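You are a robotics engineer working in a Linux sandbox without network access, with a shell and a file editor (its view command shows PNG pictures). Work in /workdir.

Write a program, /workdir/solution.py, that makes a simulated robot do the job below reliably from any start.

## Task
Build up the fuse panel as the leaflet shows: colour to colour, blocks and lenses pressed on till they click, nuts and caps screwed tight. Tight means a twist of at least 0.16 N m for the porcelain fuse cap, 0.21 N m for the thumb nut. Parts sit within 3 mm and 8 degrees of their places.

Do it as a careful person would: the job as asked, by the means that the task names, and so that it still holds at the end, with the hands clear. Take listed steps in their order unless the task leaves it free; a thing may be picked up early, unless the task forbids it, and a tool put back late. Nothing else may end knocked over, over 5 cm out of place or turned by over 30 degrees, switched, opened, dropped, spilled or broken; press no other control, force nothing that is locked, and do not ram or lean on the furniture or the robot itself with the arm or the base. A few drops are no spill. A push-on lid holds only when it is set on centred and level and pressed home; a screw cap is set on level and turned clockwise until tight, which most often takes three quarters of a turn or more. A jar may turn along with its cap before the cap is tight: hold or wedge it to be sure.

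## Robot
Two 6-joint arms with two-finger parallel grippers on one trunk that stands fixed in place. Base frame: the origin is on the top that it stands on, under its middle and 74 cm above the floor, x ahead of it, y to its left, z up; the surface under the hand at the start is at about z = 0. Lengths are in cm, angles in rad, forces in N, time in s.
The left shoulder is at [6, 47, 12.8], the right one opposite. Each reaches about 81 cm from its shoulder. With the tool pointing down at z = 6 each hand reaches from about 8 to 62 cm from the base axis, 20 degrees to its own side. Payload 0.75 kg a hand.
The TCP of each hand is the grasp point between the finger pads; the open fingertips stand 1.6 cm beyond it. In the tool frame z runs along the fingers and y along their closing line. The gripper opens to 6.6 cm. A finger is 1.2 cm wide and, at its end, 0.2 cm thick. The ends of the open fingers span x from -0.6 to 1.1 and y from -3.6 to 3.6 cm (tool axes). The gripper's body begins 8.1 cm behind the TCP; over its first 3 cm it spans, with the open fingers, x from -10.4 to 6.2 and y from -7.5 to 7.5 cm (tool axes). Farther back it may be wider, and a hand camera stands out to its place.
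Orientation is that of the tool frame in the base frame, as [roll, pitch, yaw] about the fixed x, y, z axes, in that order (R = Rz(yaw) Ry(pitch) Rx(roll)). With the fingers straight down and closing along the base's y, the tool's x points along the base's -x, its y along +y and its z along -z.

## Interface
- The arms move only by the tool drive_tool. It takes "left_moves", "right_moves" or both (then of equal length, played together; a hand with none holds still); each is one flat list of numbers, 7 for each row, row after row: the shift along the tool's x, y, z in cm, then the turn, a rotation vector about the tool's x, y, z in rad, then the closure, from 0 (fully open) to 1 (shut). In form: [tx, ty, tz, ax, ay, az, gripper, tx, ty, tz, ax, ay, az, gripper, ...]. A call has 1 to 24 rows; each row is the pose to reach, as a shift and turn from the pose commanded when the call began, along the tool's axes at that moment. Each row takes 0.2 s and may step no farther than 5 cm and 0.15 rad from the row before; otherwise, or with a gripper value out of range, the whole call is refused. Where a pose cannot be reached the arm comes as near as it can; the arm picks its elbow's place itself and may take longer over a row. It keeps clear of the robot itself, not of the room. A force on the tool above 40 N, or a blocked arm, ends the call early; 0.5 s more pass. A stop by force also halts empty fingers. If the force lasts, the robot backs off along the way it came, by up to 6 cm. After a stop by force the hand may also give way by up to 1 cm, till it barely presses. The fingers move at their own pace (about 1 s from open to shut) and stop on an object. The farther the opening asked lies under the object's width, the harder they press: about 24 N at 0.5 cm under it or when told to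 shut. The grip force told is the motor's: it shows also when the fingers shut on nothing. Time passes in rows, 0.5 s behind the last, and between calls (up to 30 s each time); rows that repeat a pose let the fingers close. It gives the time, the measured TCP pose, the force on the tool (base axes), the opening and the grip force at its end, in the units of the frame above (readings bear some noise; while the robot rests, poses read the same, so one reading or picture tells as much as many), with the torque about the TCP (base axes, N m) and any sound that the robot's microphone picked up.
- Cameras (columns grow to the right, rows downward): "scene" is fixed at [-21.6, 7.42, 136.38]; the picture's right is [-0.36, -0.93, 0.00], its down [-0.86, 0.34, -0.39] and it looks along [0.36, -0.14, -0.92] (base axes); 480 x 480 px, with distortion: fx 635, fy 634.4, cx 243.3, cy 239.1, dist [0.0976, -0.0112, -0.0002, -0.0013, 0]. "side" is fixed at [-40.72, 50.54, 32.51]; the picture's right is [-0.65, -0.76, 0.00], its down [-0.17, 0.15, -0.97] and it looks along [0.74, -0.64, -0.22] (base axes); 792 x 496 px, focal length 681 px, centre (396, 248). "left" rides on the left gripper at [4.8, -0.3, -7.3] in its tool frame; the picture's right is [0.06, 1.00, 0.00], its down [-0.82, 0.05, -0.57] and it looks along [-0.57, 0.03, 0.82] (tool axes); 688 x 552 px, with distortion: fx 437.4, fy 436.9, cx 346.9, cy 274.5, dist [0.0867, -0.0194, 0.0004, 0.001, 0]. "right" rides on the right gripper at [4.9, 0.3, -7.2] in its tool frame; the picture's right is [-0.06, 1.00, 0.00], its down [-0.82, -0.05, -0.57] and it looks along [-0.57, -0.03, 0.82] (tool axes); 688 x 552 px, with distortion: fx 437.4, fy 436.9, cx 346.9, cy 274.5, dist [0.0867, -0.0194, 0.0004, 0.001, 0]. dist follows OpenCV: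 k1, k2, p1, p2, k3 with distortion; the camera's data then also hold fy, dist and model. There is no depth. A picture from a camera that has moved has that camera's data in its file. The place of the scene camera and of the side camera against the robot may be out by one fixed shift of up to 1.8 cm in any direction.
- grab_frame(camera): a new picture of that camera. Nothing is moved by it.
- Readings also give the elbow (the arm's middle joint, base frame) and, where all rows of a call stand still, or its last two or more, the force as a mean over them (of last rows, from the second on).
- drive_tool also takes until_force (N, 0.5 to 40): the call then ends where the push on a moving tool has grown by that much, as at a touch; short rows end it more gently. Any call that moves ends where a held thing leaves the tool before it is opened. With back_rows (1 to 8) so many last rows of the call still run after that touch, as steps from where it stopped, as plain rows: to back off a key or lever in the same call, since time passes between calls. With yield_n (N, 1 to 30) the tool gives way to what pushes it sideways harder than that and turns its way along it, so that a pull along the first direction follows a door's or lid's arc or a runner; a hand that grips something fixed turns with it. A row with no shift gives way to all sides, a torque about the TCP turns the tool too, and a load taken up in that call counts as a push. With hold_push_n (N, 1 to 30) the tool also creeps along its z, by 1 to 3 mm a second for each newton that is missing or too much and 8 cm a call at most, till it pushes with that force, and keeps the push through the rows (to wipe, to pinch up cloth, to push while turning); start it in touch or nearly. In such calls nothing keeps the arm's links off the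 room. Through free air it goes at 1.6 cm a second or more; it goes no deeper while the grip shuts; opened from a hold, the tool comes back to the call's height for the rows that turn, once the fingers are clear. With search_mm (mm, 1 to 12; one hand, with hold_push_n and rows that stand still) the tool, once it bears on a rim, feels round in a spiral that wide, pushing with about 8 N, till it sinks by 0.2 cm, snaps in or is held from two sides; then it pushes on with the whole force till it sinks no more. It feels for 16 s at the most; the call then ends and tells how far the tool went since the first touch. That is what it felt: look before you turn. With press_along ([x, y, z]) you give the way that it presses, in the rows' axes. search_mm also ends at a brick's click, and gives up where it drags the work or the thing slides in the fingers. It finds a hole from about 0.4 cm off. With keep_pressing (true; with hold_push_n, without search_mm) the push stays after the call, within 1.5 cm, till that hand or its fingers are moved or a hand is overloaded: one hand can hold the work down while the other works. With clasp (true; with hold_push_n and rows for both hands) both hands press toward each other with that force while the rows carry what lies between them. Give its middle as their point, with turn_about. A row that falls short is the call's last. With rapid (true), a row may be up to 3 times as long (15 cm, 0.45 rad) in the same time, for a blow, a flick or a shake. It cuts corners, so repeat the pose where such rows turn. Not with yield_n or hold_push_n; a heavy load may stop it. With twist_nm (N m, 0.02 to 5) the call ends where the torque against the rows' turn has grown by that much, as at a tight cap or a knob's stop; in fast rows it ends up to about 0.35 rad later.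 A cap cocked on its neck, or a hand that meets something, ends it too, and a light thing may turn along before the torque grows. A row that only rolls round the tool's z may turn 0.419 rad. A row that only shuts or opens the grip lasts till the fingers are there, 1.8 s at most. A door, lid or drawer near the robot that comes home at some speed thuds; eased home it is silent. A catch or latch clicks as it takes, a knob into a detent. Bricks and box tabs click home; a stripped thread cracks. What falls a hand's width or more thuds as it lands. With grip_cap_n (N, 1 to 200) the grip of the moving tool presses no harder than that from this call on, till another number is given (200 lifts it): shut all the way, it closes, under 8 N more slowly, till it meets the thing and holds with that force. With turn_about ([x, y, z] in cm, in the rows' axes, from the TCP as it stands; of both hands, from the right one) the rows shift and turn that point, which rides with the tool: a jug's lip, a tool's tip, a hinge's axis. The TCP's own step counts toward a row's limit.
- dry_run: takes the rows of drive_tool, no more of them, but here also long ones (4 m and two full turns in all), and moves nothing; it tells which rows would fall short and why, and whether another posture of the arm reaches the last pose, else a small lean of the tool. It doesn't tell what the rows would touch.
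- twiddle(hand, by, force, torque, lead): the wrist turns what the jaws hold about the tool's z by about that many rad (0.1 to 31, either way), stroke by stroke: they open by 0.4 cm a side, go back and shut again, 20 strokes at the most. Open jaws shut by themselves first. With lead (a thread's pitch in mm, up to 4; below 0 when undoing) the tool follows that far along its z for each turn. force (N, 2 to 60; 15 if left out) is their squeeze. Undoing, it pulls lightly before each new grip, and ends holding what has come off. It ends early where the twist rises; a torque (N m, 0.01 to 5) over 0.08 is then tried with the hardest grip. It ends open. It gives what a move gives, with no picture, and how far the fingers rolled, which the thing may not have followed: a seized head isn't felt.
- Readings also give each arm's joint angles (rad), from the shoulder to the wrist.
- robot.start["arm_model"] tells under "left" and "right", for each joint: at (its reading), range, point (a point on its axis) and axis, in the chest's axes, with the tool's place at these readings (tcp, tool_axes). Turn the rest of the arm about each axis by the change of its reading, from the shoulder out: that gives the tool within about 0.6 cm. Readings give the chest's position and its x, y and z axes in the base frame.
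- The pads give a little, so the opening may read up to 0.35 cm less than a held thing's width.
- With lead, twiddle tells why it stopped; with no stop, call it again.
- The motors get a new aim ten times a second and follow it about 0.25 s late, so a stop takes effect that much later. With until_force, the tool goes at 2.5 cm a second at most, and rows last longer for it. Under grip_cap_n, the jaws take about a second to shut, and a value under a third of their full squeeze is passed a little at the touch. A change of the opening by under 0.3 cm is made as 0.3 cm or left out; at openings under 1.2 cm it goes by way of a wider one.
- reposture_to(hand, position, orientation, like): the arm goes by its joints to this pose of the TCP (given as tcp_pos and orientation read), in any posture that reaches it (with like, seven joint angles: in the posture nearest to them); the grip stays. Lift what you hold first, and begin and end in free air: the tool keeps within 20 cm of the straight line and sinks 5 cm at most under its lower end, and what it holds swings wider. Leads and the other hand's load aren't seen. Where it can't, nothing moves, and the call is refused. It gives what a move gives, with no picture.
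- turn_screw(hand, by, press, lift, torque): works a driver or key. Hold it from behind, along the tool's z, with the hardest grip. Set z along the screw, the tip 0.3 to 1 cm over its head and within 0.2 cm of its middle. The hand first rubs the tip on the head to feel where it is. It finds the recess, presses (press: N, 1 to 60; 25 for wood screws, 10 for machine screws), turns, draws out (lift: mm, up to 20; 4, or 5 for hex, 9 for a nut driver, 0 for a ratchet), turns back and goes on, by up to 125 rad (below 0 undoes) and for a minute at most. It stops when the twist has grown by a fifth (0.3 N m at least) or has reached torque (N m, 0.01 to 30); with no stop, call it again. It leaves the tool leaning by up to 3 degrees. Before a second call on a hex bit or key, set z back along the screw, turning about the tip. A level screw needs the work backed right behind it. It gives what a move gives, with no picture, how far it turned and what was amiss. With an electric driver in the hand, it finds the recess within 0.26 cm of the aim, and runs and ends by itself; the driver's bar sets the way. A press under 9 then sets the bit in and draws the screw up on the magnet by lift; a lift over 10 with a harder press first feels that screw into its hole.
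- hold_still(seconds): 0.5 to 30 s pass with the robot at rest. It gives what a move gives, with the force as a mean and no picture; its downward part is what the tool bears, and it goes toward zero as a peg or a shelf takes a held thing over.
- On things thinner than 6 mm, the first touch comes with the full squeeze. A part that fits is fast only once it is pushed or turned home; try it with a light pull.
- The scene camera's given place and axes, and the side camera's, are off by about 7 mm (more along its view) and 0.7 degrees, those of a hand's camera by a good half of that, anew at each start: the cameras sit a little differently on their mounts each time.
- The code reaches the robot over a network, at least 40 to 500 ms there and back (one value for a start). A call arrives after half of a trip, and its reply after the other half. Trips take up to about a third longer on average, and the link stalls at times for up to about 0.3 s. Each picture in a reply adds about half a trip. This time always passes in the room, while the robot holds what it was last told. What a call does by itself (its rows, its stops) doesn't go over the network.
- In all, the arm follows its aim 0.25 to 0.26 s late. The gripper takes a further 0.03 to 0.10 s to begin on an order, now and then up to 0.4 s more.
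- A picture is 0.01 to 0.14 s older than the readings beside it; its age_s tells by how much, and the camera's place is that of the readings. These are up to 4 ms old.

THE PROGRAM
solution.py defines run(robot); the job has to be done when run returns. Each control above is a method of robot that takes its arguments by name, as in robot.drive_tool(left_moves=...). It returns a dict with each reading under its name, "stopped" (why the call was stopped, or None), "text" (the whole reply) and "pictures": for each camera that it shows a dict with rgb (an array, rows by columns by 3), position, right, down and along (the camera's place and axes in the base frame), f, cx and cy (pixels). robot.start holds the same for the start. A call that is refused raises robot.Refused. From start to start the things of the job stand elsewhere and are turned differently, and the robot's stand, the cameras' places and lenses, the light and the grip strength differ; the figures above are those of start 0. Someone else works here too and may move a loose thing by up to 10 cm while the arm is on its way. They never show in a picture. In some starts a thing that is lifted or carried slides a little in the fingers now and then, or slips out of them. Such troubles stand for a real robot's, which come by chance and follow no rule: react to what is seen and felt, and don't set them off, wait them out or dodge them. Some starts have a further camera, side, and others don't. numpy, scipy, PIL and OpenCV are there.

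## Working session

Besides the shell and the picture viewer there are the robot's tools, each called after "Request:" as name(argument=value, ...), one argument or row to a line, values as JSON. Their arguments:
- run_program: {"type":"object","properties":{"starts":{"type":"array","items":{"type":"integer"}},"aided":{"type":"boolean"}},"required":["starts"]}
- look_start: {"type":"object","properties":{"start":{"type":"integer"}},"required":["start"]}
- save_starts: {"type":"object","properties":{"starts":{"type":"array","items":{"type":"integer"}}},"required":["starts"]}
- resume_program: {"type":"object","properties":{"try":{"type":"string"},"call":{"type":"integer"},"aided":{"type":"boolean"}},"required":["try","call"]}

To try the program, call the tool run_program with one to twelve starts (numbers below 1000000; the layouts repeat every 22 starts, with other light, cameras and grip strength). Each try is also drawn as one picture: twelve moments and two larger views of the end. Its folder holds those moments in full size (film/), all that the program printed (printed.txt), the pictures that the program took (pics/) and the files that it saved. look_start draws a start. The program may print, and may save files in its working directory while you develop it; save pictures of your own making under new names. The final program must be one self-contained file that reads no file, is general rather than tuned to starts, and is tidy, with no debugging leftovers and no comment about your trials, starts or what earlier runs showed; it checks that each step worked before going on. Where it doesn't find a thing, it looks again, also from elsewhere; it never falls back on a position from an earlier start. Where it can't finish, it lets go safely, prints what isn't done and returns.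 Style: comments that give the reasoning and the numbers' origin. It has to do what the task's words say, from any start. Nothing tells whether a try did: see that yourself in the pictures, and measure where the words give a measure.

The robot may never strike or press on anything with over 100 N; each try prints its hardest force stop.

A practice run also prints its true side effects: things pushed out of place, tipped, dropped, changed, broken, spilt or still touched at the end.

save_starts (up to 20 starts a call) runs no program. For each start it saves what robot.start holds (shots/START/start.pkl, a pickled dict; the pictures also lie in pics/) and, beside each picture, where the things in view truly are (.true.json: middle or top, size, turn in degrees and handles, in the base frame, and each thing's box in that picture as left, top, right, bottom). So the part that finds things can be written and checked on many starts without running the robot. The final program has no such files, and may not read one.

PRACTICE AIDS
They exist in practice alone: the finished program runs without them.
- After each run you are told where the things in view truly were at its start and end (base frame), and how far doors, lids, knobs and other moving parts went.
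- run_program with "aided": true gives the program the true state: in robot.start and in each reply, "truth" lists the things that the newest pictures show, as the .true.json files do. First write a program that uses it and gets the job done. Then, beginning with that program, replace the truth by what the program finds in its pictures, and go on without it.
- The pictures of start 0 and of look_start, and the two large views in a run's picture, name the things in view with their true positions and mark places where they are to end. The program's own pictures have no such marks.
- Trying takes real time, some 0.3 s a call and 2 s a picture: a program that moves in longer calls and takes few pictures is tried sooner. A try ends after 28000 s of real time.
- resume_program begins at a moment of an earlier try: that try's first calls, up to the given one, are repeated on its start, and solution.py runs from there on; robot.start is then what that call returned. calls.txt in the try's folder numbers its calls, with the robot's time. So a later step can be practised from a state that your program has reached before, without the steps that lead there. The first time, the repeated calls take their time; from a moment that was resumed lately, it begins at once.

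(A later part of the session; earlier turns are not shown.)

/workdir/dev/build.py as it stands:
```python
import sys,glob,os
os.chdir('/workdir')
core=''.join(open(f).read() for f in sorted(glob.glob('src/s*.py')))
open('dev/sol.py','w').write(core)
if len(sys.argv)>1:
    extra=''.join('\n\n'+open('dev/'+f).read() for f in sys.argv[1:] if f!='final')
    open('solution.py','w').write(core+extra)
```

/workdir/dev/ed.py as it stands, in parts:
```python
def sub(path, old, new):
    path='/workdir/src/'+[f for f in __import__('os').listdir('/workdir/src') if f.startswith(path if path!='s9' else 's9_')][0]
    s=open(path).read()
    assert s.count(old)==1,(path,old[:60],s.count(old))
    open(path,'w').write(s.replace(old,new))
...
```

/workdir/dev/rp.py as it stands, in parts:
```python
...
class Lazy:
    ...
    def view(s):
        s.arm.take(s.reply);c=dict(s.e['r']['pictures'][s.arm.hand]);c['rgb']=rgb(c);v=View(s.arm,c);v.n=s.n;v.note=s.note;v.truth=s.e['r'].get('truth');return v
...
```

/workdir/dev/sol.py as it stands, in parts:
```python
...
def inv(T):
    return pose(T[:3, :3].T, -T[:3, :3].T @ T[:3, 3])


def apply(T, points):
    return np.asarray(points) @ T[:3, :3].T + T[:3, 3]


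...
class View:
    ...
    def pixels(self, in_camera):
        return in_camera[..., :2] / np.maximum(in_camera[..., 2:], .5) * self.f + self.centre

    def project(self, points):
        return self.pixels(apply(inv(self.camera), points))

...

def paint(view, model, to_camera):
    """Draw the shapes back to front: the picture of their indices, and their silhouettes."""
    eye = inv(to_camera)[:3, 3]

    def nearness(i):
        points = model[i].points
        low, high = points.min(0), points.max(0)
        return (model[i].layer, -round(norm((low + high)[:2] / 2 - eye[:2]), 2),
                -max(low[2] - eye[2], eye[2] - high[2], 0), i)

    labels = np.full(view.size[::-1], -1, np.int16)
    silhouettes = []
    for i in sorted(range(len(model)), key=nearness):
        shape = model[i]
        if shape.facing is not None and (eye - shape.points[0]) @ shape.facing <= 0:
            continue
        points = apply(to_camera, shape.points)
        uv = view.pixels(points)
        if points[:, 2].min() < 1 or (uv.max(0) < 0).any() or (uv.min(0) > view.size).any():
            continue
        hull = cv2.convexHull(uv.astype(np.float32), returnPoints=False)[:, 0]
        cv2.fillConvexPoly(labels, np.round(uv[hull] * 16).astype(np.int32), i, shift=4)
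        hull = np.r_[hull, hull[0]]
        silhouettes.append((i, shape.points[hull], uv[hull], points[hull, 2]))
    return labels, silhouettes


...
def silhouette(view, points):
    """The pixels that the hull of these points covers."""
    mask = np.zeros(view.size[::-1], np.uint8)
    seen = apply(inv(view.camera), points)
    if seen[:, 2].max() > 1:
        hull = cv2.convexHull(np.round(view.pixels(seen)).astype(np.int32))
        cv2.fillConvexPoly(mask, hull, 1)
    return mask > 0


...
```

```bash
cd /workdir/src; cat s9_building* s9z_run*
```

```text
# ---------------------------------------------------------------- building

Job = namedtuple('Job', 'kind colour place')
JOBS = ([Job('block', colour, place) for colour, place in CLIPS.items()]
        + [Job(kind, colour, place) for kind in ('ring', 'cartridge')
           for colour, place in SOCKETS.items()]
        + [Job('cover', 'grey', (0., 0.))]
        + [Job('nut', 'brass', place) for place in STUDS]
        + [Job('lens', 'orange', place) for place in LAMPS]
        + [Job('cap', 'white', place) for place in SOCKETS.values()])

# Heights of a part's underside above the table. entry: where it strikes if it
# is off its place. rest: how far it goes in under a light push. home: where it
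# ends. floor: what lies below this cannot be seen then.
Seat = namedtuple('Seat', 'entry rest home floor')
SEATS = {'block': Seat(2.1, 1.6, 1.5, 2.2), 'ring': Seat(4., 3.1, 3.1, 4.1),
         'cartridge': Seat(4.9, 4.1, 3.5, 5.), 'cover': Seat(5.96, 4., 4., 4.),
         'nut': Seat(5.96, 5.1, 4.35, 4.4), 'lens': Seat(5.49, 4.65, 4.5, 4.6),
         'cap': Seat(4.5, 3.97, 3.05, 4.5)}
CLICKING = ('block', 'lens')
HOVER = 9.3     # a held part's underside clears the cartridges and the caps
# tips: the fingertips' height while they turn it. angle: how far it turns from
# the thread's start until it is tight. twist: the twist that the task asks for.
Thread = namedtuple('Thread', 'tips angle twist')
THREADS = {'nut': Thread(4.9, 38., .21), 'cap': Thread(7.1, 18.8, .16)}
WRIST_FRICTION = .08        # N m; it shows in the wrist's reading
PADS = np.array([.32, 0, TIP])      # where the pads hold a knurl by the whole of its flats
NEARLY = (.3, .3, .2, .004, .004, .02)      # spread of the panel's pose as the hand sees it
TRIES = 7


def clearance(kind):
    """The opening that frees a part in the panel. A block has a socket right beside it."""
    return KINDS[kind].width + (.8 if kind == 'block' else 1.4)


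def at_home(job):
    return Part(job.kind, job.colour, shift(*job.place, SEATS[job.kind].home))


def sits_well(job, part):
    """Whether a part, as measured, is within the task's 3 mm and 8 degrees of its place.

    A picture reads a lean about 1 degree too small, and a block or a cartridge,
    whose foot is hidden, about 0.13 cm too high.
    """
    step = difference(part.pose, at_home(job).pose)
    too_high = step[2] - .13 * (job.kind in ('block', 'cartridge'))
    return norm(step[:2]) < .3 and too_high < .27 and norm(step[3:5]) < .095


def seen_in_place(view, panel, job):
    """The part as the view shows it in its place, in the panel's frame."""
    part, seat = at_home(job), SEATS[job.kind]
    model, guess = in_air(part.model, seat.floor - seat.home), panel @ part.pose
    lean = .15 if job.kind == 'cartridge' else .03      # only a cartridge has room to lean
    drawing = dict(behind='any', spacing=4)
    spread = (.12, .12, .4, lean, lean, .02)
    raised = shift(z=.5) @ guess
    other = scan(view, model, raised, np.array([0, 0, .6, 2 * lean, 2 * lean, 0]), behind='any')
    home = fit(view, model, guess, spread, (10, 6, 4), **drawing)
    off = fit(view, model, guess, spread, (10, 6, 4), start=other, **drawing)
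    found = off if off.quality > home.quality + .05 else home
    part = replace(part, pose=inv(panel) @ found.pose)
    # What seems to lie well below its seat is the coloured floor of an empty clip or socket.
    return replace(part, score=found.quality * (part.pose[2, 3] > seat.home - .5))


class Builder(Handler):
    """Builds the parts into the panel with the right hand."""

    def __init__(self, robot):
        super().__init__(robot)
        self.arm = self.arms['right']

    def holding_at(self, job, height, turn):
        """The tool's pose that holds the load upright over its place."""
        return self.scene.panel @ pose(rot_z(turn), (*job.place, height)) @ inv(self.load.held.pose)

    def load_place(self):
        """The middle of the load's underside, in the panel's frame."""
        return (inv(self.scene.panel) @ self.arm.tool @ self.load.held.pose)[:3, 3]

    def awkwardness(self, terrain, T, opening):
        """The cost of a pose over the panel; it is less if the camera faces the panel's middle."""
        in_view = -T[:3, 0] @ (self.scene.panel[:3, 3] - T[:3, 3])
        return terrain.cost(self.arm, T, opening) - .05 * in_view

    def best_turn(self, job):
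        """The load's turn on the panel that leaves the arm most room."""
        terrain, arm, seat = Terrain(self.scene), self.arm, SEATS[job.kind]
        first, last = JOINT_LOW[5], JOINT_HIGH[5]
        if job.kind in THREADS:
            first, last = terrain.free_roll(arm, self.holding_at(job, seat.home, 0))

        def cost(turn):
            low = arm.solve(self.holding_at(job, seat.home, turn))
            if low is None:
                return np.inf
            wished = first + 1 if job.kind in THREADS else 0
            return (self.awkwardness(terrain, self.holding_at(job, HOVER, turn), arm.width)
                    + .3 * abs(low[5] - wished) + 5 * (not first < low[5] < last))

        return min({'cover': [0], 'block': [0, np.pi]}.get(job.kind, HEADINGS), key=cost)

    def locate_panel(self, view, hidden=None):
        """Refine the panel's pose as this posture sees it, so that the arm's errors cancel."""
        found = fit(view, panel_model(self.scene.built), level(self.scene.panel), NEARLY,
                    (16, 8, 4), hidden=hidden, spacing=4)
        if found.quality > .55:
            self.scene.panel = found.pose
        return found.quality > .55

    def take_aim(self):
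        """Measure the load and the panel in one picture."""
        view = self.arm.look()
        held = self.refit(view, 'any')
        if angle_between(held.pose[:3, 2], -Z) > .3:
            raise Trouble(f'the {held} has turned in the fingers')
        if not self.locate_panel(view, screened(view, held)):
            raise Trouble('the panel is not where it was')

    def has_entered(self, job):
        seat, place = SEATS[job.kind], self.load_place()
        return norm(place[:2] - job.place) < .6 and place[2] < (seat.entry + seat.rest) / 2

    def insert(self, job):
        """Lower the load into its place as far as it goes under a light push."""
        arm, seat, turn = self.arm, SEATS[job.kind], self.best_turn(job)
        self.travel(arm, self.holding_at(job, HOVER, turn))
        for _ in range(3):
            self.take_aim()
            above = self.holding_at(job, seat.entry + .3, turn)
            if arm.slide(above, .3, until_force=12):
                arm.settle(above, self.load.held.pose[:3, 3], .05)
                arm.slide(self.holding_at(job, seat.rest - .2, turn), .2, until_force=8)
            if not self.has_entered(job) and self.load_place()[2] < seat.entry + .5:
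                if arm.press(9, search_mm=4):
                    # The search leaves the command aside; a stop by force puts it back on the hand.
                    arm.drive([shift(z=.3)], until_force=1)
            if self.has_entered(job) or 'snap' in arm.heard:
                return
            arm.slide(shift(z=HOVER - self.load_place()[2]) @ arm.tool, .3)
        raise Trouble(f'the {self.load.held} does not go into its place')

    def press_home(self, job, again):
        """Press the load home, no harder than it takes; whether it has got there.

        Under a push the soft arm bends aside, by up to 0.6 mm for each newton,
        so it is steered back at each step.
        """
        arm, start, seat = self.arm, self.arm.tool, SEATS[job.kind]
        heights, steered = [self.load_place()[2]] * 2, np.zeros(3)

        def is_home(slack):
            if job.kind in CLICKING:
                return 'snap' in arm.heard
            sinking = heights[-2] - heights[-1] > .1
            return heights[-1] < seat.home + (-.2 if sinking else slack)

        # The load's height is known to 0.2 cm, a ring's only to 0.4. What goes in
        # freely is therefore pressed hard only once a picture has shown it too high.
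        # A cartridge may stick part of the way in, so it is given less benefit of the doubt.
        slack = (.5 if seat.rest == seat.home else .05) - .3 * again
        for force in (*range(10, 30, 3), 30):       # 30 N is the most that can be asked for
            if is_home(slack) or heights[-1] < seat.home - .5:      # or it slides in the fingers
                break
            aside = np.clip(apply(start, PADS) - apply(arm.tool, PADS), -.4, .4) * [1, 1, 0]
            arm.press(force, 1.2, aside)
            steered += aside
            heights.append(self.load_place()[2])
        arm.press(1.5, 1., -steered)
        if job.kind == 'cartridge':     # it stays leaning as it is let go
            arm.settle(shift(z=arm.tool[2, 3] - start[2, 3]) @ start, PADS, .08, 3)
        # A part that has no click to give, and bears the whole push, is judged by the picture.
        return is_home(max(slack, .2)) or again and job.kind not in CLICKING

    def let_go(self, kind):
        self.load = None
        self.arm.set_opening(clearance(kind))

    def turn_hand(self, start, roll, speed, **options):
        """Turn the hand from start about the pads' middle till its last joint is at roll."""
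        arm, axis = self.arm, shift(*apply(start, PADS))
        angle = roll - inverse(arm.shoulder, start)[5]
        poses = [axis @ pose(rot_z(-part)) @ inv(axis) @ start
                 for part in np.linspace(0, angle, int(10 * abs(angle)) + 2)]
        path = [arm.solve(T) for T in poses]
        if any(q is None for q in path):
            raise Trouble('the wrist cannot turn there')
        return arm.follow(path, speed, **options) and poses[-1]

    def regrip(self, job, roll):
        """Let go of a nut or cap, turn the open hand back, and shut the fingers on it again."""
        arm = self.arm
        with suppress(Slipped):
            arm.press(1.5)      # takes off the push, so that the arm does not jump
        self.let_go(job.kind)
        R = attitude(yaw_of(arm.tool @ pose(DOWN)))
        tips = apply(self.scene.panel, [*job.place, THREADS[job.kind].tips])
        arm.settle(self.turn_hand(pose(R, tips - R @ PADS), roll, .95), PADS, .08, 3)
        arm.set_opening(0)
        if abs(arm.width + .15 - KINDS[job.kind].width) > .3:
            raise Trouble(f'the {job.kind} is not on its thread')

    def tighten(self, job, wanted):
        """Turn on in small steps till the wrist reads the twist wanted; the most it kept up."""
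        arm, twists, most = self.arm, [0.], 0.
        for step in range(36):
            # A cap gains 0.5 N m in a whole step; a nut's thread and the pads yield far more.
            angle = .008 if job.kind == 'cap' and twists[-1] > .15 else .025
            arm.drive([shift(*PADS) @ pose(rot_z(angle)) @ shift(*-PADS)] * 2)
            twists.append(arm.twist)
            # Once the knurl is squeezed out to the pads' edge, a sideways push passes for twist.
            aside = apply(inv(self.scene.panel) @ arm.tool, PADS)[:2] - job.place
            if norm(aside) > .42 or arm.width < KINDS[job.kind].width - .32:
                break
            most = max(most, min(np.mean(twists[-2:]), min(twists[-2:]) + .03))
            runs_freely = step > 10 and max(twists[-10:]) < .2
            if most > wanted or runs_freely:
                break
        return most

    def screw(self, job, again):
        """Run the nut or cap in the fingers down its thread, stroke by stroke, and tighten it."""
        arm, thread = self.arm, THREADS[job.kind]
        first, last = Terrain(self.scene).free_roll(arm, arm.tool)
        if again and self.load_place()[2] > SEATS[job.kind].home + .3:
            with suppress(Slipped):     # in case it sits cocked
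                self.turn_hand(arm.tool, first, .5, hold_push_n=3)
        wanted, enough = (margin * thread.twist + WRIST_FRICTION for margin in (1.5, 1.25))
        turned = 0.
        while turned < thread.angle + 25:
            begin = arm.posture[5]
            # A stop takes effect late, so the hand goes slowly where the thread may end.
            gently = again or turned + last - begin > thread.angle - 2
            # The report of a slip also comes when the pads ride over the knurl's corners.
            with suppress(Slipped):
                if self.turn_hand(arm.tool, last, .3 if gently else .85, hold_push_n=3,
                                  twist_nm=.8 * thread.twist) is False:
                    if arm.posture[5] > last - 1:
                        turned += arm.posture[5] - begin
                        self.regrip(job, max(first, last - 1.5))
                        begin = arm.posture[5]
                    most = self.tighten(job, wanted)
                    if most > wanted:
                        return True
                    if most > enough:       # a weak grip may not pass on the whole margin
                        wanted = max(wanted - .02, enough)
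                    turned += 4 * (most == 0)       # the panel may have shifted: give up soon
            turned += max(arm.posture[5] - begin, 1)
            self.regrip(job, first)
        raise Trouble(f'the {job.kind} does not get tight')

    def fasten(self, job, again=False):
        """Make the load fast in its place and leave it there; whether it felt right."""
        try:
            return (self.screw if job.kind in THREADS else self.press_home)(job, again)
        finally:
            self.leave(job)

    def leave(self, job):
        """Open the fingers before anything else, lest they lift the panel, and draw back."""
        self.let_go(job.kind)
        self.scene.built[JOBS.index(job):] = [at_home(job)]
        self.arm.slide(shift(z=4.5) @ self.arm.tool, .3)

    def install(self, job):
        try:
            self.insert(job)
        except MISHAPS:
            if self.has_entered(job):
                self.leave(job)
            raise
        return self.fasten(job)

    def poses_over(self, job, height, opening, axis=Z):
        """Poses with the fingertips at a height over a place, the best first.

        If the part's axis leans, the fingers are to close the way that it leans.
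        """
        terrain, panel = Terrain(self.scene), self.scene.panel
        point = apply(panel, np.r_[job.place, height] + [0, RIB_Y * (job.kind == 'cover'), 0])
        headings = HEADINGS
        if job.kind in ('block', 'cover'):
            headings = yaw_of(panel) + QUARTER * (job.kind == 'block') + np.array([0, np.pi])
        options = []
        for R in map(attitude, headings):
            T = pose(R, point - R @ PADS)
            if self.arm.solve(T) is not None:
                cost = self.awkwardness(terrain, shift(z=max(HOVER + 1 - height, 0)) @ T, opening)
                options.append((cost + 10 * abs(R[:, 0] @ axis)
                                + .2 * abs(self.arm.solve(T)[5] - self.arm.posture[5]), T))
        return [T for cost, T in sorted(options, key=lambda option: option[0]) if cost < np.inf]

    def find_seated(self, job):
        """The part as it sits in its place, from up to three sides; None if it is not there."""
        index, home = JOBS.index(job), at_home(job)
        self.scene.built[index:] = [home]
        self.arm.opening = clearance(job.kind)
        poses = self.poses_over(job, home.points[:, 2].max() + 2.5, self.arm.opening)
        readings, votes = [], 0
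        while poses and len(readings) < 3:
            self.travel(self.arm, poses[0])
            view = self.arm.look()
            if job.kind != 'cover':     # the cover would be compared with itself
                self.locate_panel(view)
            part = seen_in_place(view, self.scene.panel, job)
            if part.score > .48:        # an empty place scores 0.3 at the most
                votes += 1 if sits_well(job, part) else -1
            if votes > 0:
                if job.kind == 'cover':
                    # It has 0.12 cm of play; what is measured of that is partly the arm's error.
                    step = np.clip(.6 * difference(part.pose, home.pose), -.12, .12)
                    home.pose = nudged(home.pose, step * [1, 1, 0, 0, 0, 1])
                return part
            readings.append(part)
            poses = [T for T in poses if angle_between(T[:3, 0], poses[0][:3, 0]) > 1]
        there = [part for part in readings
                 if part.score > .4 and norm(part.pose[:2, 3] - job.place) < .5]
        if there:
            return max(there, key=lambda part: part.score - .2 * sits_well(job, part))
        del self.scene.built[index:]
        return None

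    def take_again(self, job, part):
        """Take hold of a part that is in its place, but is not home or leans."""
        arm, panel, height = self.arm, self.scene.panel, part.pose[2, 3]
        axis = (panel @ part.pose)[:3, 2]
        arm.opening = min(clearance(job.kind) + 8 * norm(axis[:2]), FULL_WIDTH)
        poses = self.poses_over(job, height + BUILD_GRIPS[job.kind], arm.opening, axis)
        if not poses:
            raise Trouble(f'there is no room to take the {part} again')
        upright = replace(part, pose=panel @ shift(*job.place, height))
        grip = grip_at(arm, upright, poses[0])._replace(opening=arm.opening)
        self.travel(arm, grip.tool @ shift(z=-grip.back))
        self.approach(grip)
        if not self.grasp(upright, grip):
            raise Trouble(f'the {part} is not in its place')

    def find_panel(self):
        """Look for the panel anew, in case it has been moved."""
        model = panel_model(self.scene.built)
        for turn in (0, 1, -1, 2, -2):
            view = self.look_at(self.arm, self.scene.panel[:3, 3], 30, turn)
            covered = any(part.kind == 'cover' for part in self.scene.built)
            found = view and (find_plate(view, model, 4.3 if covered else 2.5, ON_TABLE)
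                              or fit(view, model, level(self.scene.panel), ON_TABLE))
            if found and found.quality > .6:
                self.scene.panel = level(found.pose)
                return
        raise Trouble('the panel is nowhere to be seen')

    def find_stray(self, job):
        """A part of this sort on or beside the panel or the cover, as seen from several sides."""
        scene, readings = self.scene, []
        for plate in [scene.panel] + [part.pose for part in scene.loose if part.kind == 'cover']:
            for half, turn in product((-6, 6), (0, 1.6, -1.6)):
                view = self.look_at(self.arm, apply(plate, [half, 0, 2]), 27, turn)
                middles = scene.stray_patches(view, job.kind, job.colour, plate) if view else []
                parts = (identify_raised(view, job.colour, uv, job.kind) for uv in middles[:3])
                readings += [(view.camera[:3, 3], part) for part in parts
                             if part and part.score > .45]
            # The coloured floor in a socket's neck may pass for a ring.
            necks = apply(scene.panel, [[*place, 3.1] for place in SOCKETS.values()])
            strays = [(support, part) for support, part in triangulated(readings)
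                      if norm(necks - part.waist, axis=1).min() > (1.1 if part.score > SURE else 2)]
            if strays:
                return max(strays, key=lambda stray: stray[0])[1]
        return None

    def salvage(self, job):
        """If a part has fallen on the panel or the cover, take it back to the table."""
        # A cap's white cannot be told from the cover's grey.
        part = None if job.kind in ('cap', 'cover') else self.find_stray(job)
        if part is None:
            return
        self.scene.loose = [other for other in self.scene.loose if other.kind != part.kind
                            or norm((other.waist - part.waist)[:2]) > 2]
        move = Planner(self.scene, self.arms, None).to_free(part)
        if move is None:
            raise Trouble(f'the {part} has fallen where it cannot be gripped')
        arm, grip = move.grip.arm, move.grip
        self.scene.failed_grips.append(grip.tool)
        arm.opening = grip.opening
        self.travel(arm, grip.tool @ shift(z=-grip.back))
        arm.slide(grip.tool, .3, until_force=10)
        if not self.grasp(part, grip, tolerance=1.4):     # a cartridge's tip is 1.25 cm long
            raise Trouble(f'the {part} could not be taken off the panel')
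        self.set_aside(move.target)

    def take_out(self, job, part):
        """Take a part that is wedged in its place back to the table."""
        self.take_again(job, part)
        part, grip, _ = self.load
        spot = next(Planner(self.scene, self.arms, None).set_downs(part, grip, 0, True), None)
        if spot is None:
            self.leave(job)
            raise Trouble(f'there is no room to set the {part} down')
        del self.scene.built[JOBS.index(job):]
        self.set_aside(spot[1])

    def set_aside(self, target):
        """Lift the load off the panel and set it down on the table, unless it is stuck."""
        arm = self.load.grip.arm
        self.load = self.load._replace(part=target)
        if not arm.slide(shift(z=4.5) @ arm.tool, .3, until_force=12):
            self.load = None
            arm.set_opening(arm.width + .8)
            arm.slide(shift(z=4.5) @ arm.tool, .3)
            raise Trouble(f'the {target} is stuck on the panel')
        self.put_down(target)

    def make_room(self):
        """Move parts from between the panel and the arm's base, as the cover narrows that gap."""
        def gap(part):
            beyond = abs(apply(inv(self.scene.panel), part.waist)[:2]) - np.array(BOARD[:2]) / 2
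            from_base = norm((part.waist - self.arm.shoulder)[:2]) - BASE_RADIUS
            return norm(np.maximum(beyond, 0)) + from_base

        checked = []
        for _ in range(5):
            part = next((part for part in self.scene.loose if part.kind in ('nut', 'lens')
                         and part.score > SURE and gap(part) < 10), None)
            move = part and Planner(self.scene, self.arms, part).search(part, 2 - part.upright)
            if move is None:
                return
            if not self.look_ahead(part, move, checked) and self.pick(part, move.grip):
                self.put_down(move.target)

    def build(self, job):
        """Build one part in, and see that it sits well. After a mishap, go on from what is seen."""
        fast = False
        for attempt in range(TRIES):
            try:
                part = None
                if attempt == 0:
                    self.make_room()
                else:
                    self.empty_hands()
                    self.find_panel()
                    part = self.find_seated(job)
                    needed = sum(other[:2] == job[:2] for other in JOBS[JOBS.index(job):])
                    missing = len(self.candidates(job.kind, job.colour)) < needed
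                    unclicked = job.kind in CLICKING and 'snap' not in self.arm.heard
                    if part is None and (missing or attempt > 1):
                        self.salvage(job)
                    elif part and unclicked and attempt % 2 == 0:   # a second push has not helped
                        self.take_out(job, part)
                        part = None
                if part is None or not (fast and sits_well(job, part)):
                    fast = False
                    if part is None:
                        self.arm.heard = ''
                        self.fetch(job.kind, job.colour)
                        fast = self.install(job)
                    else:
                        self.take_again(job, part)
                        fast = self.fasten(job, again=True)
                    part = self.find_seated(job)
                if not (part and fast and sits_well(job, part)):
                    raise Trouble(f'the {job.colour} {job.kind} is not home in its place')
                return
            except MISHAPS:
                if attempt == TRIES - 1:
                    raise

    def stand_down(self):
        """Put back what is still held, and take both hands clear of the work."""
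        with suppress(*MISHAPS):
            self.empty_hands()
        self.load = None
        for arm in self.arms.values():
            with suppress(*MISHAPS):
                self.park(arm)


def run(robot):
    builder, to_do = Builder(robot), list(JOBS)
    try:
        builder.survey()
        while to_do:
            builder.build(to_do[0])
            del to_do[0]
        print('The panel is built up.')
    except MISHAPS as trouble:
        print(f'Stopped, as {trouble}.')
        print('Not done: ' + ', '.join(f'{job.colour} {job.kind}' for job in to_do) + '.')
    builder.stand_down()
```

```bash
cd /workdir/dev; cat ed.py; cat y1.py; cat mk.sh; cat exp9.py; cat t19.py; cat c2.py; ls ../runs; ls ../keep/*
```

```text
def sub(path, old, new):
    path='/workdir/src/'+[f for f in __import__('os').listdir('/workdir/src') if f.startswith(path if path!='s9' else 's9_')][0]
    s=open(path).read()
    assert s.count(old)==1,(path,old[:60],s.count(old))
    open(path,'w').write(s.replace(old,new))
def between(path, a, b, new):
    path='/workdir/src/'+[f for f in __import__('os').listdir('/workdir/src') if f.startswith(path if path!='s9' else 's9_')][0]
    s=open(path).read();assert s.count(a)==1,(a,s.count(a));i=s.index(a);j=len(s) if b is None else s.index(b,i)
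    open(path,'w').write(s[:i]+new+s[j:])
from m4 import *
import sys,glob,os
def aims(d,kind='cover'):
    """yield (b, view, held_before, panel) for each take_aim picture"""
    L,b,V,S=rerun(d)
    for e in L:
        if e['name']=='note' and e['kw'].get('kind')=='refit' and e['kw']['behind']=='any' and (kind is None or e['kw']['held']['kind']==kind):
            st=[x for x in L if x['name']=='note' and x['kw'].get('kind')=='state' and x['n']<=e['n']][-1]['kw']['state']
            b.scene.built=[mkpart(p) for p in st['built']];b.scene.panel=e['kw']['panel']
            yield e['n'],b,[lz for lz in V if lz.n==e['n']][0].view(),mkpart(e['kw']['held'])
if __name__=='__main__':
    ims=[]
    for d in sorted(p.split('/')[2] for p in glob.glob('../runs/*/log.pkl') if p.split('/')[2][:3] in('017','018','021')):
        for n,b,v,held in aims(d):
            h=in_hand(v,held,'any');hid=screened(v,h);m=panel_model(b.scene.built)
            f=fit(v,m,level(b.scene.panel),NEARLY,(16,8,4),hidden=hid,spacing=4)
            print(d,n,'held %.2f'%h.score,'panel q %.2f n %d'%(f.quality,f.count),difference(f.pose,b.scene.panel)*[10,10,10,57,57,57])
            im=np.ascontiguousarray(v.rgb[:,:,::-1]);l=outline(v,m,inv(v.camera)@f.pose,spacing=4,hidden=hid)
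            if l:
                for p in l.uv: cv2.circle(im,tuple(np.round(p*16).astype(int)),20,(255,0,255),-1,cv2.LINE_AA,4)
            cv2.putText(im,'%s %.2f'%(d,f.quality),(5,540),0,.7,(0,255,255),2);ims.append(im);break
    ims=[ims[i] for i in(0,-3,-2,-1)]
    cv2.imwrite('../v/y1.png',np.vstack([np.hstack(ims[:2]),np.hstack(ims[2:])]))
cd /workdir/dev && python3 build.py log.py state.py "$@" && cd .. && python3 -c "import solution" && echo built
import traceback,re,os,glob,functools
np.set_printoptions(precision=2,suppress=True,linewidth=200)
B=None
def say(*a): B.robot.note(kind='say',text=' '.join(str(x) for x in a))
def extra(r): return ' | '.join(l for l in r['text'].split('\n') if 'out of reach' in l or not re.match(r'(clock|left|right|chest|stops so far)',l)).replace('(right hand): the ','').replace('stopped in row','STOP').replace('force on the tool changed by as much as was asked','force').split('; the commanded')[0]
def state(a):
    s=''
    if B.load is not None and B.load.grip.arm is a:
        p=inv(B.scene.panel)@a.tool@B.load.held.pose;s='part %s tilt %.1f'%(p[:3,3],np.degrees(np.arccos(min(p[2,2],1))))
    elif B.scene.panel is not None:
        p=inv(B.scene.panel)@a.tool;s='tips %s tilt %.1f'%(apply(p,TIP*Z),np.degrees(np.arccos(min(-p[2,2],1))))
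    return '%s q6 %.3f F %s tw %.3f w %.2f/%.0f %s'%(s,a.joints[5],a.reply[a.hand+'_force'],a.twist,a.width,a.reply[a.hand+'_finger_force'],extra(a.reply))
def hook(cls,name,after=None,before=None):
    f=getattr(cls,name)
    @functools.wraps(f)
    def g(s,*a,**k):
        if before: before(s,*a,**k)
        r=f(s,*a,**k)
        if after: after(s,r,*a,**k)
        return r
    setattr(cls,name,g)
VERB=[False]
for nm in ('slide','settle','press','set_opening'):
    hook(Arm,nm,lambda s,r,*a,nm=nm,**k:VERB[0] and say('  ',nm,*[('%.2f'%x) for x in a if np.isscalar(x)],k or '',state(s)))
hook(Builder,'turn_hand',lambda s,r,start,roll,speed,**k:k.get('twist_nm') and say('   stroke',state(s.arm)[:150],truth(JOB[0].kind,np.array(JOB[0].place))[0]))
JOB=[None];TW=[]
hook(Builder,'screw',None,lambda s,job,again:(JOB.__setitem__(0,job),verb(False)))
hook(Builder,'regrip',lambda s,r,*a:say('   hold',state(s.arm)))
hook(Builder,'fasten',lambda s,r,job,again=False:say(' fasten',job.kind,again,'->',r))
hook(Builder,'take_again',None,lambda s,job,part:(say(' take_again',job.kind),verb(True)))
hook(Builder,'salvage',lambda s,r,job:verb(False),lambda s,job:(say(' salvage',job.kind),verb(True)))
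hook(Builder,'find_stray',lambda s,r,job:say(' stray',r and (str(r),apply(inv(s.scene.panel),r.waist),r.pose[:3,2],'%.2f'%r.score),'truth',truth(JOB[0].kind,np.zeros(2),16)))
hook(Handler,'empty_hands',lambda s,r:say(' empty_hands'))
hook(Builder,'build',None,lambda s,job:JOB.__setitem__(0,job))
hook(Arm,'drive',lambda s,r,*a,**k:TW.append('%.2f'%s.twist+('!'+s.reply['heard'] if s.reply.get('heard') else '')))
hook(Builder,'tighten',lambda s,r,job,m:say('   tighten',r>m,'%.2f'%r,*TW,state(s.arm)),lambda s,job,m:TW.clear())
def verb(v): VERB[0]=v
hook(Builder,'install',lambda s,r,job:verb(False),lambda s,job:(dump(s,'install',job),verb(True)))
pd=lambda p:p and dict(p.__dict__)
hook(Handler,'inspect',lambda s,r,arm,part:say(' inspect',arm.hand,part,part.waist,'%.2f'%part.score,'->',r and (r.waist-part.waist,'%.2f up %.1f top %.1f'%(r.score,r.pose[2,2],r.top))),lambda s,arm,part:s.robot.note(kind='inspect',part=pd(part)))
hook(Handler,'choose',lambda s,r,k,c:say(' choose',r[0],'cost %.1f'%r[1].cost,r[1].grip.arm.hand,'tilt %.0f'%np.degrees(np.arccos(-r[1].grip.tool[2,2])),r[1].target and r[1].target.waist))
hook(Handler,'search',None,lambda s,k,c,p:say(' search',k,c,p[0]))
OLD={}
def refit0(s,view,behind='table'): OLD['h']=s.load.held;s.robot.note(kind='refit',held=pd(s.load.held),behind=behind,panel=s.scene.panel)
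hook(Handler,'refit',lambda s,r,*a:say(' refit',r.pose[:3,3],difference(r.pose,OLD['h'].pose)[[0,2,4]]*[10,10,57],'%.2f w %.2f'%(r.score,s.load.grip.arm.width)),refit0)
hook(Builder,'take_aim',lambda s,r:say(' aim',difference(s.scene.panel,OLD['p'])*[10,10,10,57,57,57],'%.2f %d'%(OLD['f'].quality,OLD['f'].count)),lambda s:OLD.update(p=level(s.scene.panel)))
_fit=fit
def fit(*a,**k): OLD['f']=_fit(*a,**k);return OLD['f']
def truth(kind,xy,far=3.2):
    T=B.arm.reply.get('truth') or [];tr=[t for t in T if t['name']=='fuse panel']
    if tr:
        TP=pose(rot_z(np.radians(tr[0]['yaw'])),[*tr[0]['centre'][:2],0])
        return [(apply(inv(TP),t['centre'])[:2]-xy,t['tilt'],t['foot_top_z']) for t in T if kind in t['name'] and norm(apply(inv(TP),t['centre'])[:2]-xy)<far],tr[0]['centre'][:2],tr[0]['yaw']
    return ('',)
_sip=seen_in_place
def seen_in_place(view,panel,job):
    r=_sip(view,panel,job)
    B.robot.note(kind='seated',job=tuple(job),panel=panel,built=[pd(p) for p in B.scene.built])
    say(' seated',job.kind,r.pose[:3,3]-[*job.place,SEATS[job.kind].home],'tilt %.1f q %.2f'%(np.degrees(np.arccos(min(r.pose[2,2],1))),r.score),sits_well(job,r),'truth',truth(job.kind,np.array(job.place)))
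    return r
def trouble(s):
    if sys.exc_info()[1] is None and OLD.get('t'): say('TROUBLE',OLD.pop('t'));verb(False)
import sys
_ti=Trouble.__init__
def ti(s,m): _ti(s,m);B and (say('TROUBLE',m,[f.name for f in traceback.extract_stack()[-7:-1] if f.name!='g']),print('trouble:',m[:60]),verb(False))
Trouble.__init__=ti
def dump(b,label,job=None):
    st=dump_state(b,label);st['job']=job and JOBS.index(job);st['label']=label
    st['load']=b.load and (pd(b.load.part),(b.load.grip.arm.hand,*b.load.grip[1:]),pd(b.load.held))
    os.makedirs('/workdir/states',exist_ok=True);r=max((a.reply for a in b.arms.values()),key=lambda r:r['clock'])
    pickle.dump(st,open('/workdir/states/%.1f_%.2f_%.2f.pkl'%(r['clock'],*r['right_tcp_pos'][:2]),'wb'))
    say('@@',label,job and job[:2],'call',b.robot.n,'t',r['clock'])
def resume(robot):
    r=robot.start;key=np.array([r['clock'],*r['right_tcp_pos'][:2]])
    f=min(glob.glob('/workdir/states/*.pkl'),key=lambda f:norm(np.array(os.path.basename(f)[:-4].split('_'),float)-key));st=pickle.load(open(f,'rb'))
    r['pictures']={h:dict(right=X,down=Y,along=Z,position=Z) for h in('left','right')}
    b=Builder(robot);load_state(b,st);print('resumed',os.path.basename(f),key)
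    for a in b.arms.values(): a.take(r)
    if st['load']: p,g,h=st['load'];b.load=Load(mkpart(p),Grip(b.arms[g[0]],*g[1:]),mkpart(h))
    return b,st
def run(robot):
    global B
    robot=Logged(robot);first=0
    try:
        if robot.start['clock']>0:
            B,st=resume(robot);first=st['job'];B.robot.note(kind='state',label='resumed',state=st)
            if st['label']=='install':
                JOB[0]=JOBS[first]
                try: B.install(JOBS[first]);B.find_seated(JOBS[first]);first+=1
                except Trouble: pass
        else:
            B=Builder(robot);B.survey()
            say('survey',[(len(a.sightings),round(a.fingers.quality,2)) for a in B.arms.values()],B.scene.panel[:3,3],' '.join('%s %.2f,'%(p,p.score) for p in B.scene.loose))
        for job in JOBS[first:][:globals().get('COUNT',99)]:
            dump(B,'job',job)
            try: B.build(job)
            except MISHAPS as e:
                print('FAILED',job,e);say('FAILED',job)
                break
        globals().get('AFTER',lambda:0)()
        B.stand_down();print('clock',B.arm.reply['clock'],'calls',robot.n)
    except Exception: print(traceback.format_exc()[-900:])

hook(Arm,'drive',lambda s,r,*a,**k:'out of reach' in s.reply['text'] and say('  GUARD',s.hand,s.read[:3,3],s.joints,re.search(r'out of reach.*?(\(.*\))',s.reply['text'])[1]))
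hook(Handler,'pick',lambda s,r,part,grip:say(' picked',part,r))
hook(Builder,'take_out',lambda s,r,job,part:(say(' taken out',truth(job.kind,np.zeros(2),60)),verb(False)),lambda s,job,part:(say(' take_out',job.kind,truth(job.kind,np.array(job.place))),verb(True)))
hook(Builder,'set_aside',None,lambda s,t:say(' set_aside',t.waist))
hook(Handler,'put_down',None,lambda s,t:VERB[0] and say(' put_down; panel',[(x['centre'],x.get('tilt'),x['yaw']) for x in (B.arm.reply.get('truth') or []) if x['name']=='fuse panel']))
def run(robot):
    global B
    robot=Logged(robot)
    try:
        r=robot.start;st=pickle.load(open(glob.glob('/workdir/states/237.3_33.19_-38.65.pkl')[0],'rb'))
        r['pictures']={h:dict(right=X,down=Y,along=Z,position=Z) for h in('left','right')}
        B=Builder(robot);load_state(B,st)
        for a in B.arms.values(): a.take(r)
        B.arm.opening=clearance('block');B.scene.built=[at_home(JOBS[0])]
        def once(): del B.make_room; raise Trouble('test')
        B.make_room=once
        B.build(JOBS[0]);print('built',B.arm.heard)
        B.stand_down()
    except Exception: print(traceback.format_exc()[-900:])
COUNT=2
003_start0
004_start0
004_start1
004_start2
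004_start3
005_start0
005_start1
005_start11
005_start12
005_start16
005_start3
005_start6
005_start9
006_start0
006_start12
006_start3
006_start6
007_start0
007_start3
007_start6
008_start0
008_start1
008_start12
008_start3
008_start6
009_start3
010_start3
011_start0
011_start1
011_start12
011_start6
011_start9
012_start0
012_start1
012_start10
012_start11
012_start2
012_start3
012_start4
012_start5
012_start6
012_start7
012_start8
012_start9
013_start0
013_start4
014_start12
014_start13
014_start14
014_start15
014_start16
014_start17
014_start18
014_start19
014_start20
014_start21
014_start4
014_start9
015_start0
015_start1
015_start2
015_start3
015_start5
015_start7
016_start11
016_start13
016_start16
016_start4
016_start6
016_start8
017_start44
017_start45
017_start46
017_start47
017_start49
017_start50
017_start51
017_start52
017_start54
017_start55
017_start58
017_start63
018_start70
018_start75
018_start78
018_start79
018_start80
018_start81
018_start82
018_start83
018_start84
018_start85
018_start86
018_start87
019_start80
020_start102
020_start88
020_start89
020_start90
020_start91
020_start92
020_start93
020_start94
020_start95
020_start96
020_start97
020_start98
021_start93
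021_start95
021_start97
../keep/020_start93:
calls.txt
film
film.png
pics
printed.txt
solution.py

../keep/020_start95:
calls.txt
film
film.png
pics
printed.txt
solution.py

../keep/020_start97:
calls.txt
film
film.png
pics
printed.txt
solution.py
```

```bash
cd /workdir/dev; cat > e60.py <<'EOF'
from ed import *
sub('s3','''def paint(view, model, to_camera):
''','''def in_front(points, to_camera):
    """The points of a convex shape that is cut off 1 cm in front of the camera."""
    depth = apply(to_camera, points)[:, 2] - 1
    front = depth > 0
    share = depth[front, None] / (depth[front, None] - depth[~front])
    cuts = points[front, None] + share[..., None] * (points[~front] - points[front, None])
    return np.r_[points[front], cuts.reshape(-1, 3)]


def paint(view, model, to_camera):
''')
sub('s3','''        points = apply(to_camera, shape.points)
        uv = view.pixels(points)
        if points[:, 2].min() < 1 or (uv.max(0) < 0).any() or (uv.min(0) > view.size).any():
            continue
''','''        corners = in_front(shape.points, to_camera)
        points = apply(to_camera, corners)
        uv = view.pixels(points)
        if not len(uv) or (uv.max(0) < 0).any() or (uv.min(0) > view.size).any():
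            continue
''')
sub('s3','''silhouettes.append((i, shape.points[hull], uv[hull], points[hull, 2]))''','''silhouettes.append((i, corners[hull], uv[hull], points[hull, 2]))''')
sub('s5','''    seen = apply(inv(view.camera), points)
    if seen[:, 2].max() > 1:
        hull = cv2.convexHull(np.round(view.pixels(seen)).astype(np.int32))
        cv2.fillConvexPoly(mask, hull, 1)
''','''    uv = view.project(in_front(points, inv(view.camera)))
    if len(uv):
        cv2.fillConvexPoly(mask, cv2.convexHull(np.round(uv).astype(np.int32)), 1)
''')
EOF
PYTHONPATH=. python3 e60.py; python3 build.py; time python3 y1.py; grep -n "silhouette(" ../src/*
```

```text
017_start45 452 held 0.77 panel q 0.81 n 54 [-0.   -0.48 -0.53  0.11 -0.09  0.15]
017_start46 452 held 0.78 panel q 0.83 n 64 [ 0.5   0.37  0.15 -0.01  0.18 -0.01]
017_start49 437 held 0.81 panel q 0.83 n 62 [-0.03  0.29 -0.2   0.09  0.11  0.12]
017_start50 480 held 0.80 panel q 0.88 n 46 [-0.1   0.06 -0.15  0.04  0.24  0.04]
017_start52 459 held 0.78 panel q 0.82 n 47 [ 0.01  0.23  0.18 -0.08 -0.04 -0.04]
017_start54 453 held 0.79 panel q 0.85 n 51 [ 0.19  0.23 -0.27 -0.18  0.1  -0.15]
017_start55 524 held 0.73 panel q 0.83 n 60 [ 0.06  0.01 -0.2   0.1   0.14  0.21]
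017_start58 455 held 0.77 panel q 0.80 n 73 [-0.02  0.11 -0.5   0.01  0.02  0.13]
017_start63 445 held 0.80 panel q 0.86 n 66 [-0.05 -0.18 -0.29  0.12  0.39  0.22]
018_start70 403 held 0.79 panel q 0.84 n 57 [ 0.12 -0.18 -0.69  0.04 -0.25 -0.02]
018_start75 359 held 0.77 panel q 0.85 n 59 [ 0.05 -0.34 -0.77  0.31  0.02  0.03]
018_start78 461 held 0.80 panel q 0.77 n 55 [-0.01 -0.71  0.08 -0.23 -0.23 -0.26]
018_start79 462 held 0.78 panel q 0.85 n 57 [ 0.35  0.57 -0.29  0.03  0.19  0.11]
018_start80 569 held 0.80 panel q 0.87 n 53 [-0.07  0.14 -0.26  0.01  0.06  0.02]
018_start81 558 held 0.82 panel q 0.85 n 72 [-0.76 -0.1   0.27  0.05  0.08  0.  ]
018_start82 446 held 0.75 panel q 0.73 n 49 [ 1.02 -0.59 -0.07  0.01 -0.07  0.26]
018_start83 500 held 0.78 panel q 0.89 n 41 [ 0.13  0.41 -0.21  0.19  0.    0.17]
018_start84 436 held 0.77 panel q 0.79 n 50 [-0.09 -0.03 -0.82  0.27 -0.02  0.17]
018_start85 440 held 0.81 panel q 0.83 n 35 [ 0.11  0.49 -0.22  0.07  0.24  0.01]
018_start86 464 held 0.78 panel q 0.84 n 49 [ 0.39  0.37 -0.2   0.04  0.16  0.11]
018_start87 449 held 0.77 panel q 0.85 n 79 [-0.26  0.62 -0.14  0.11  0.28  0.01]
021_start93 444 held 0.74 panel q 0.82 n 49 [ 0.01  0.22 -0.14 -0.01  0.1   0.11]
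021_start95 502 held 0.81 panel q 0.87 n 69 [ 0.41  0.18 -0.22  0.09  0.31  0.1 ]
021_start97 356 held 0.78 panel q 0.81 n 68 [-0.43 -0.91 -0.51  0.22 -0.01  0.03]
../src/s5_parts.py:218:def silhouette(view, points):
../src/s5_parts.py:232:    place = silhouette(window, part.points) & ~window.hidden
../src/s6_scene.py:59:                mask |= silhouette(view, part.points)
../src/s6_scene.py:62:            mask |= silhouette(view, apply(self.panel, points))
../src/s6_scene.py:99:                    covered &= ~silhouette(view, block.points)
../src/s6_scene.py:115:                    own |= silhouette(view, apply(T, shape.points))
../src/s6_scene.py:117:        near = silhouette(view, apply(plate, box(0, 0, BOARD[0] + 5, BOARD[1] + 5, 0, BULB_TOP)))
real	0m5.013s
user	0m4.620s
sys	0m0.273s
```

```bash
cd /workdir/dev; cp ../src_020/s5_parts.py ../src/s5_parts.py; python3 build.py; diff -r ../src ../src_020
```

```text
diff -r ../src/s3_vision.py ../src_020/s3_vision.py
154,162d153
< def in_front(points, to_camera):
<     """The points of a convex shape that is cut off 1 cm in front of the camera."""
<     depth = apply(to_camera, points)[:, 2] - 1
<     front = depth > 0
<     share = depth[front, None] / (depth[front, None] - depth[~front])
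<     cuts = points[front, None] + share[..., None] * (points[~front] - points[front, None])
<     return np.r_[points[front], cuts.reshape(-1, 3)]
< 
< 
179,180c170
<         corners = in_front(shape.points, to_camera)
<         points = apply(to_camera, corners)
---
>         points = apply(to_camera, shape.points)
182c172
<         if not len(uv) or (uv.max(0) < 0).any() or (uv.min(0) > view.size).any():
---
>         if points[:, 2].min() < 1 or (uv.max(0) < 0).any() or (uv.min(0) > view.size).any():
187c177
<         silhouettes.append((i, corners[hull], uv[hull], points[hull, 2]))
---
>         silhouettes.append((i, shape.points[hull], uv[hull], points[hull, 2]))
```

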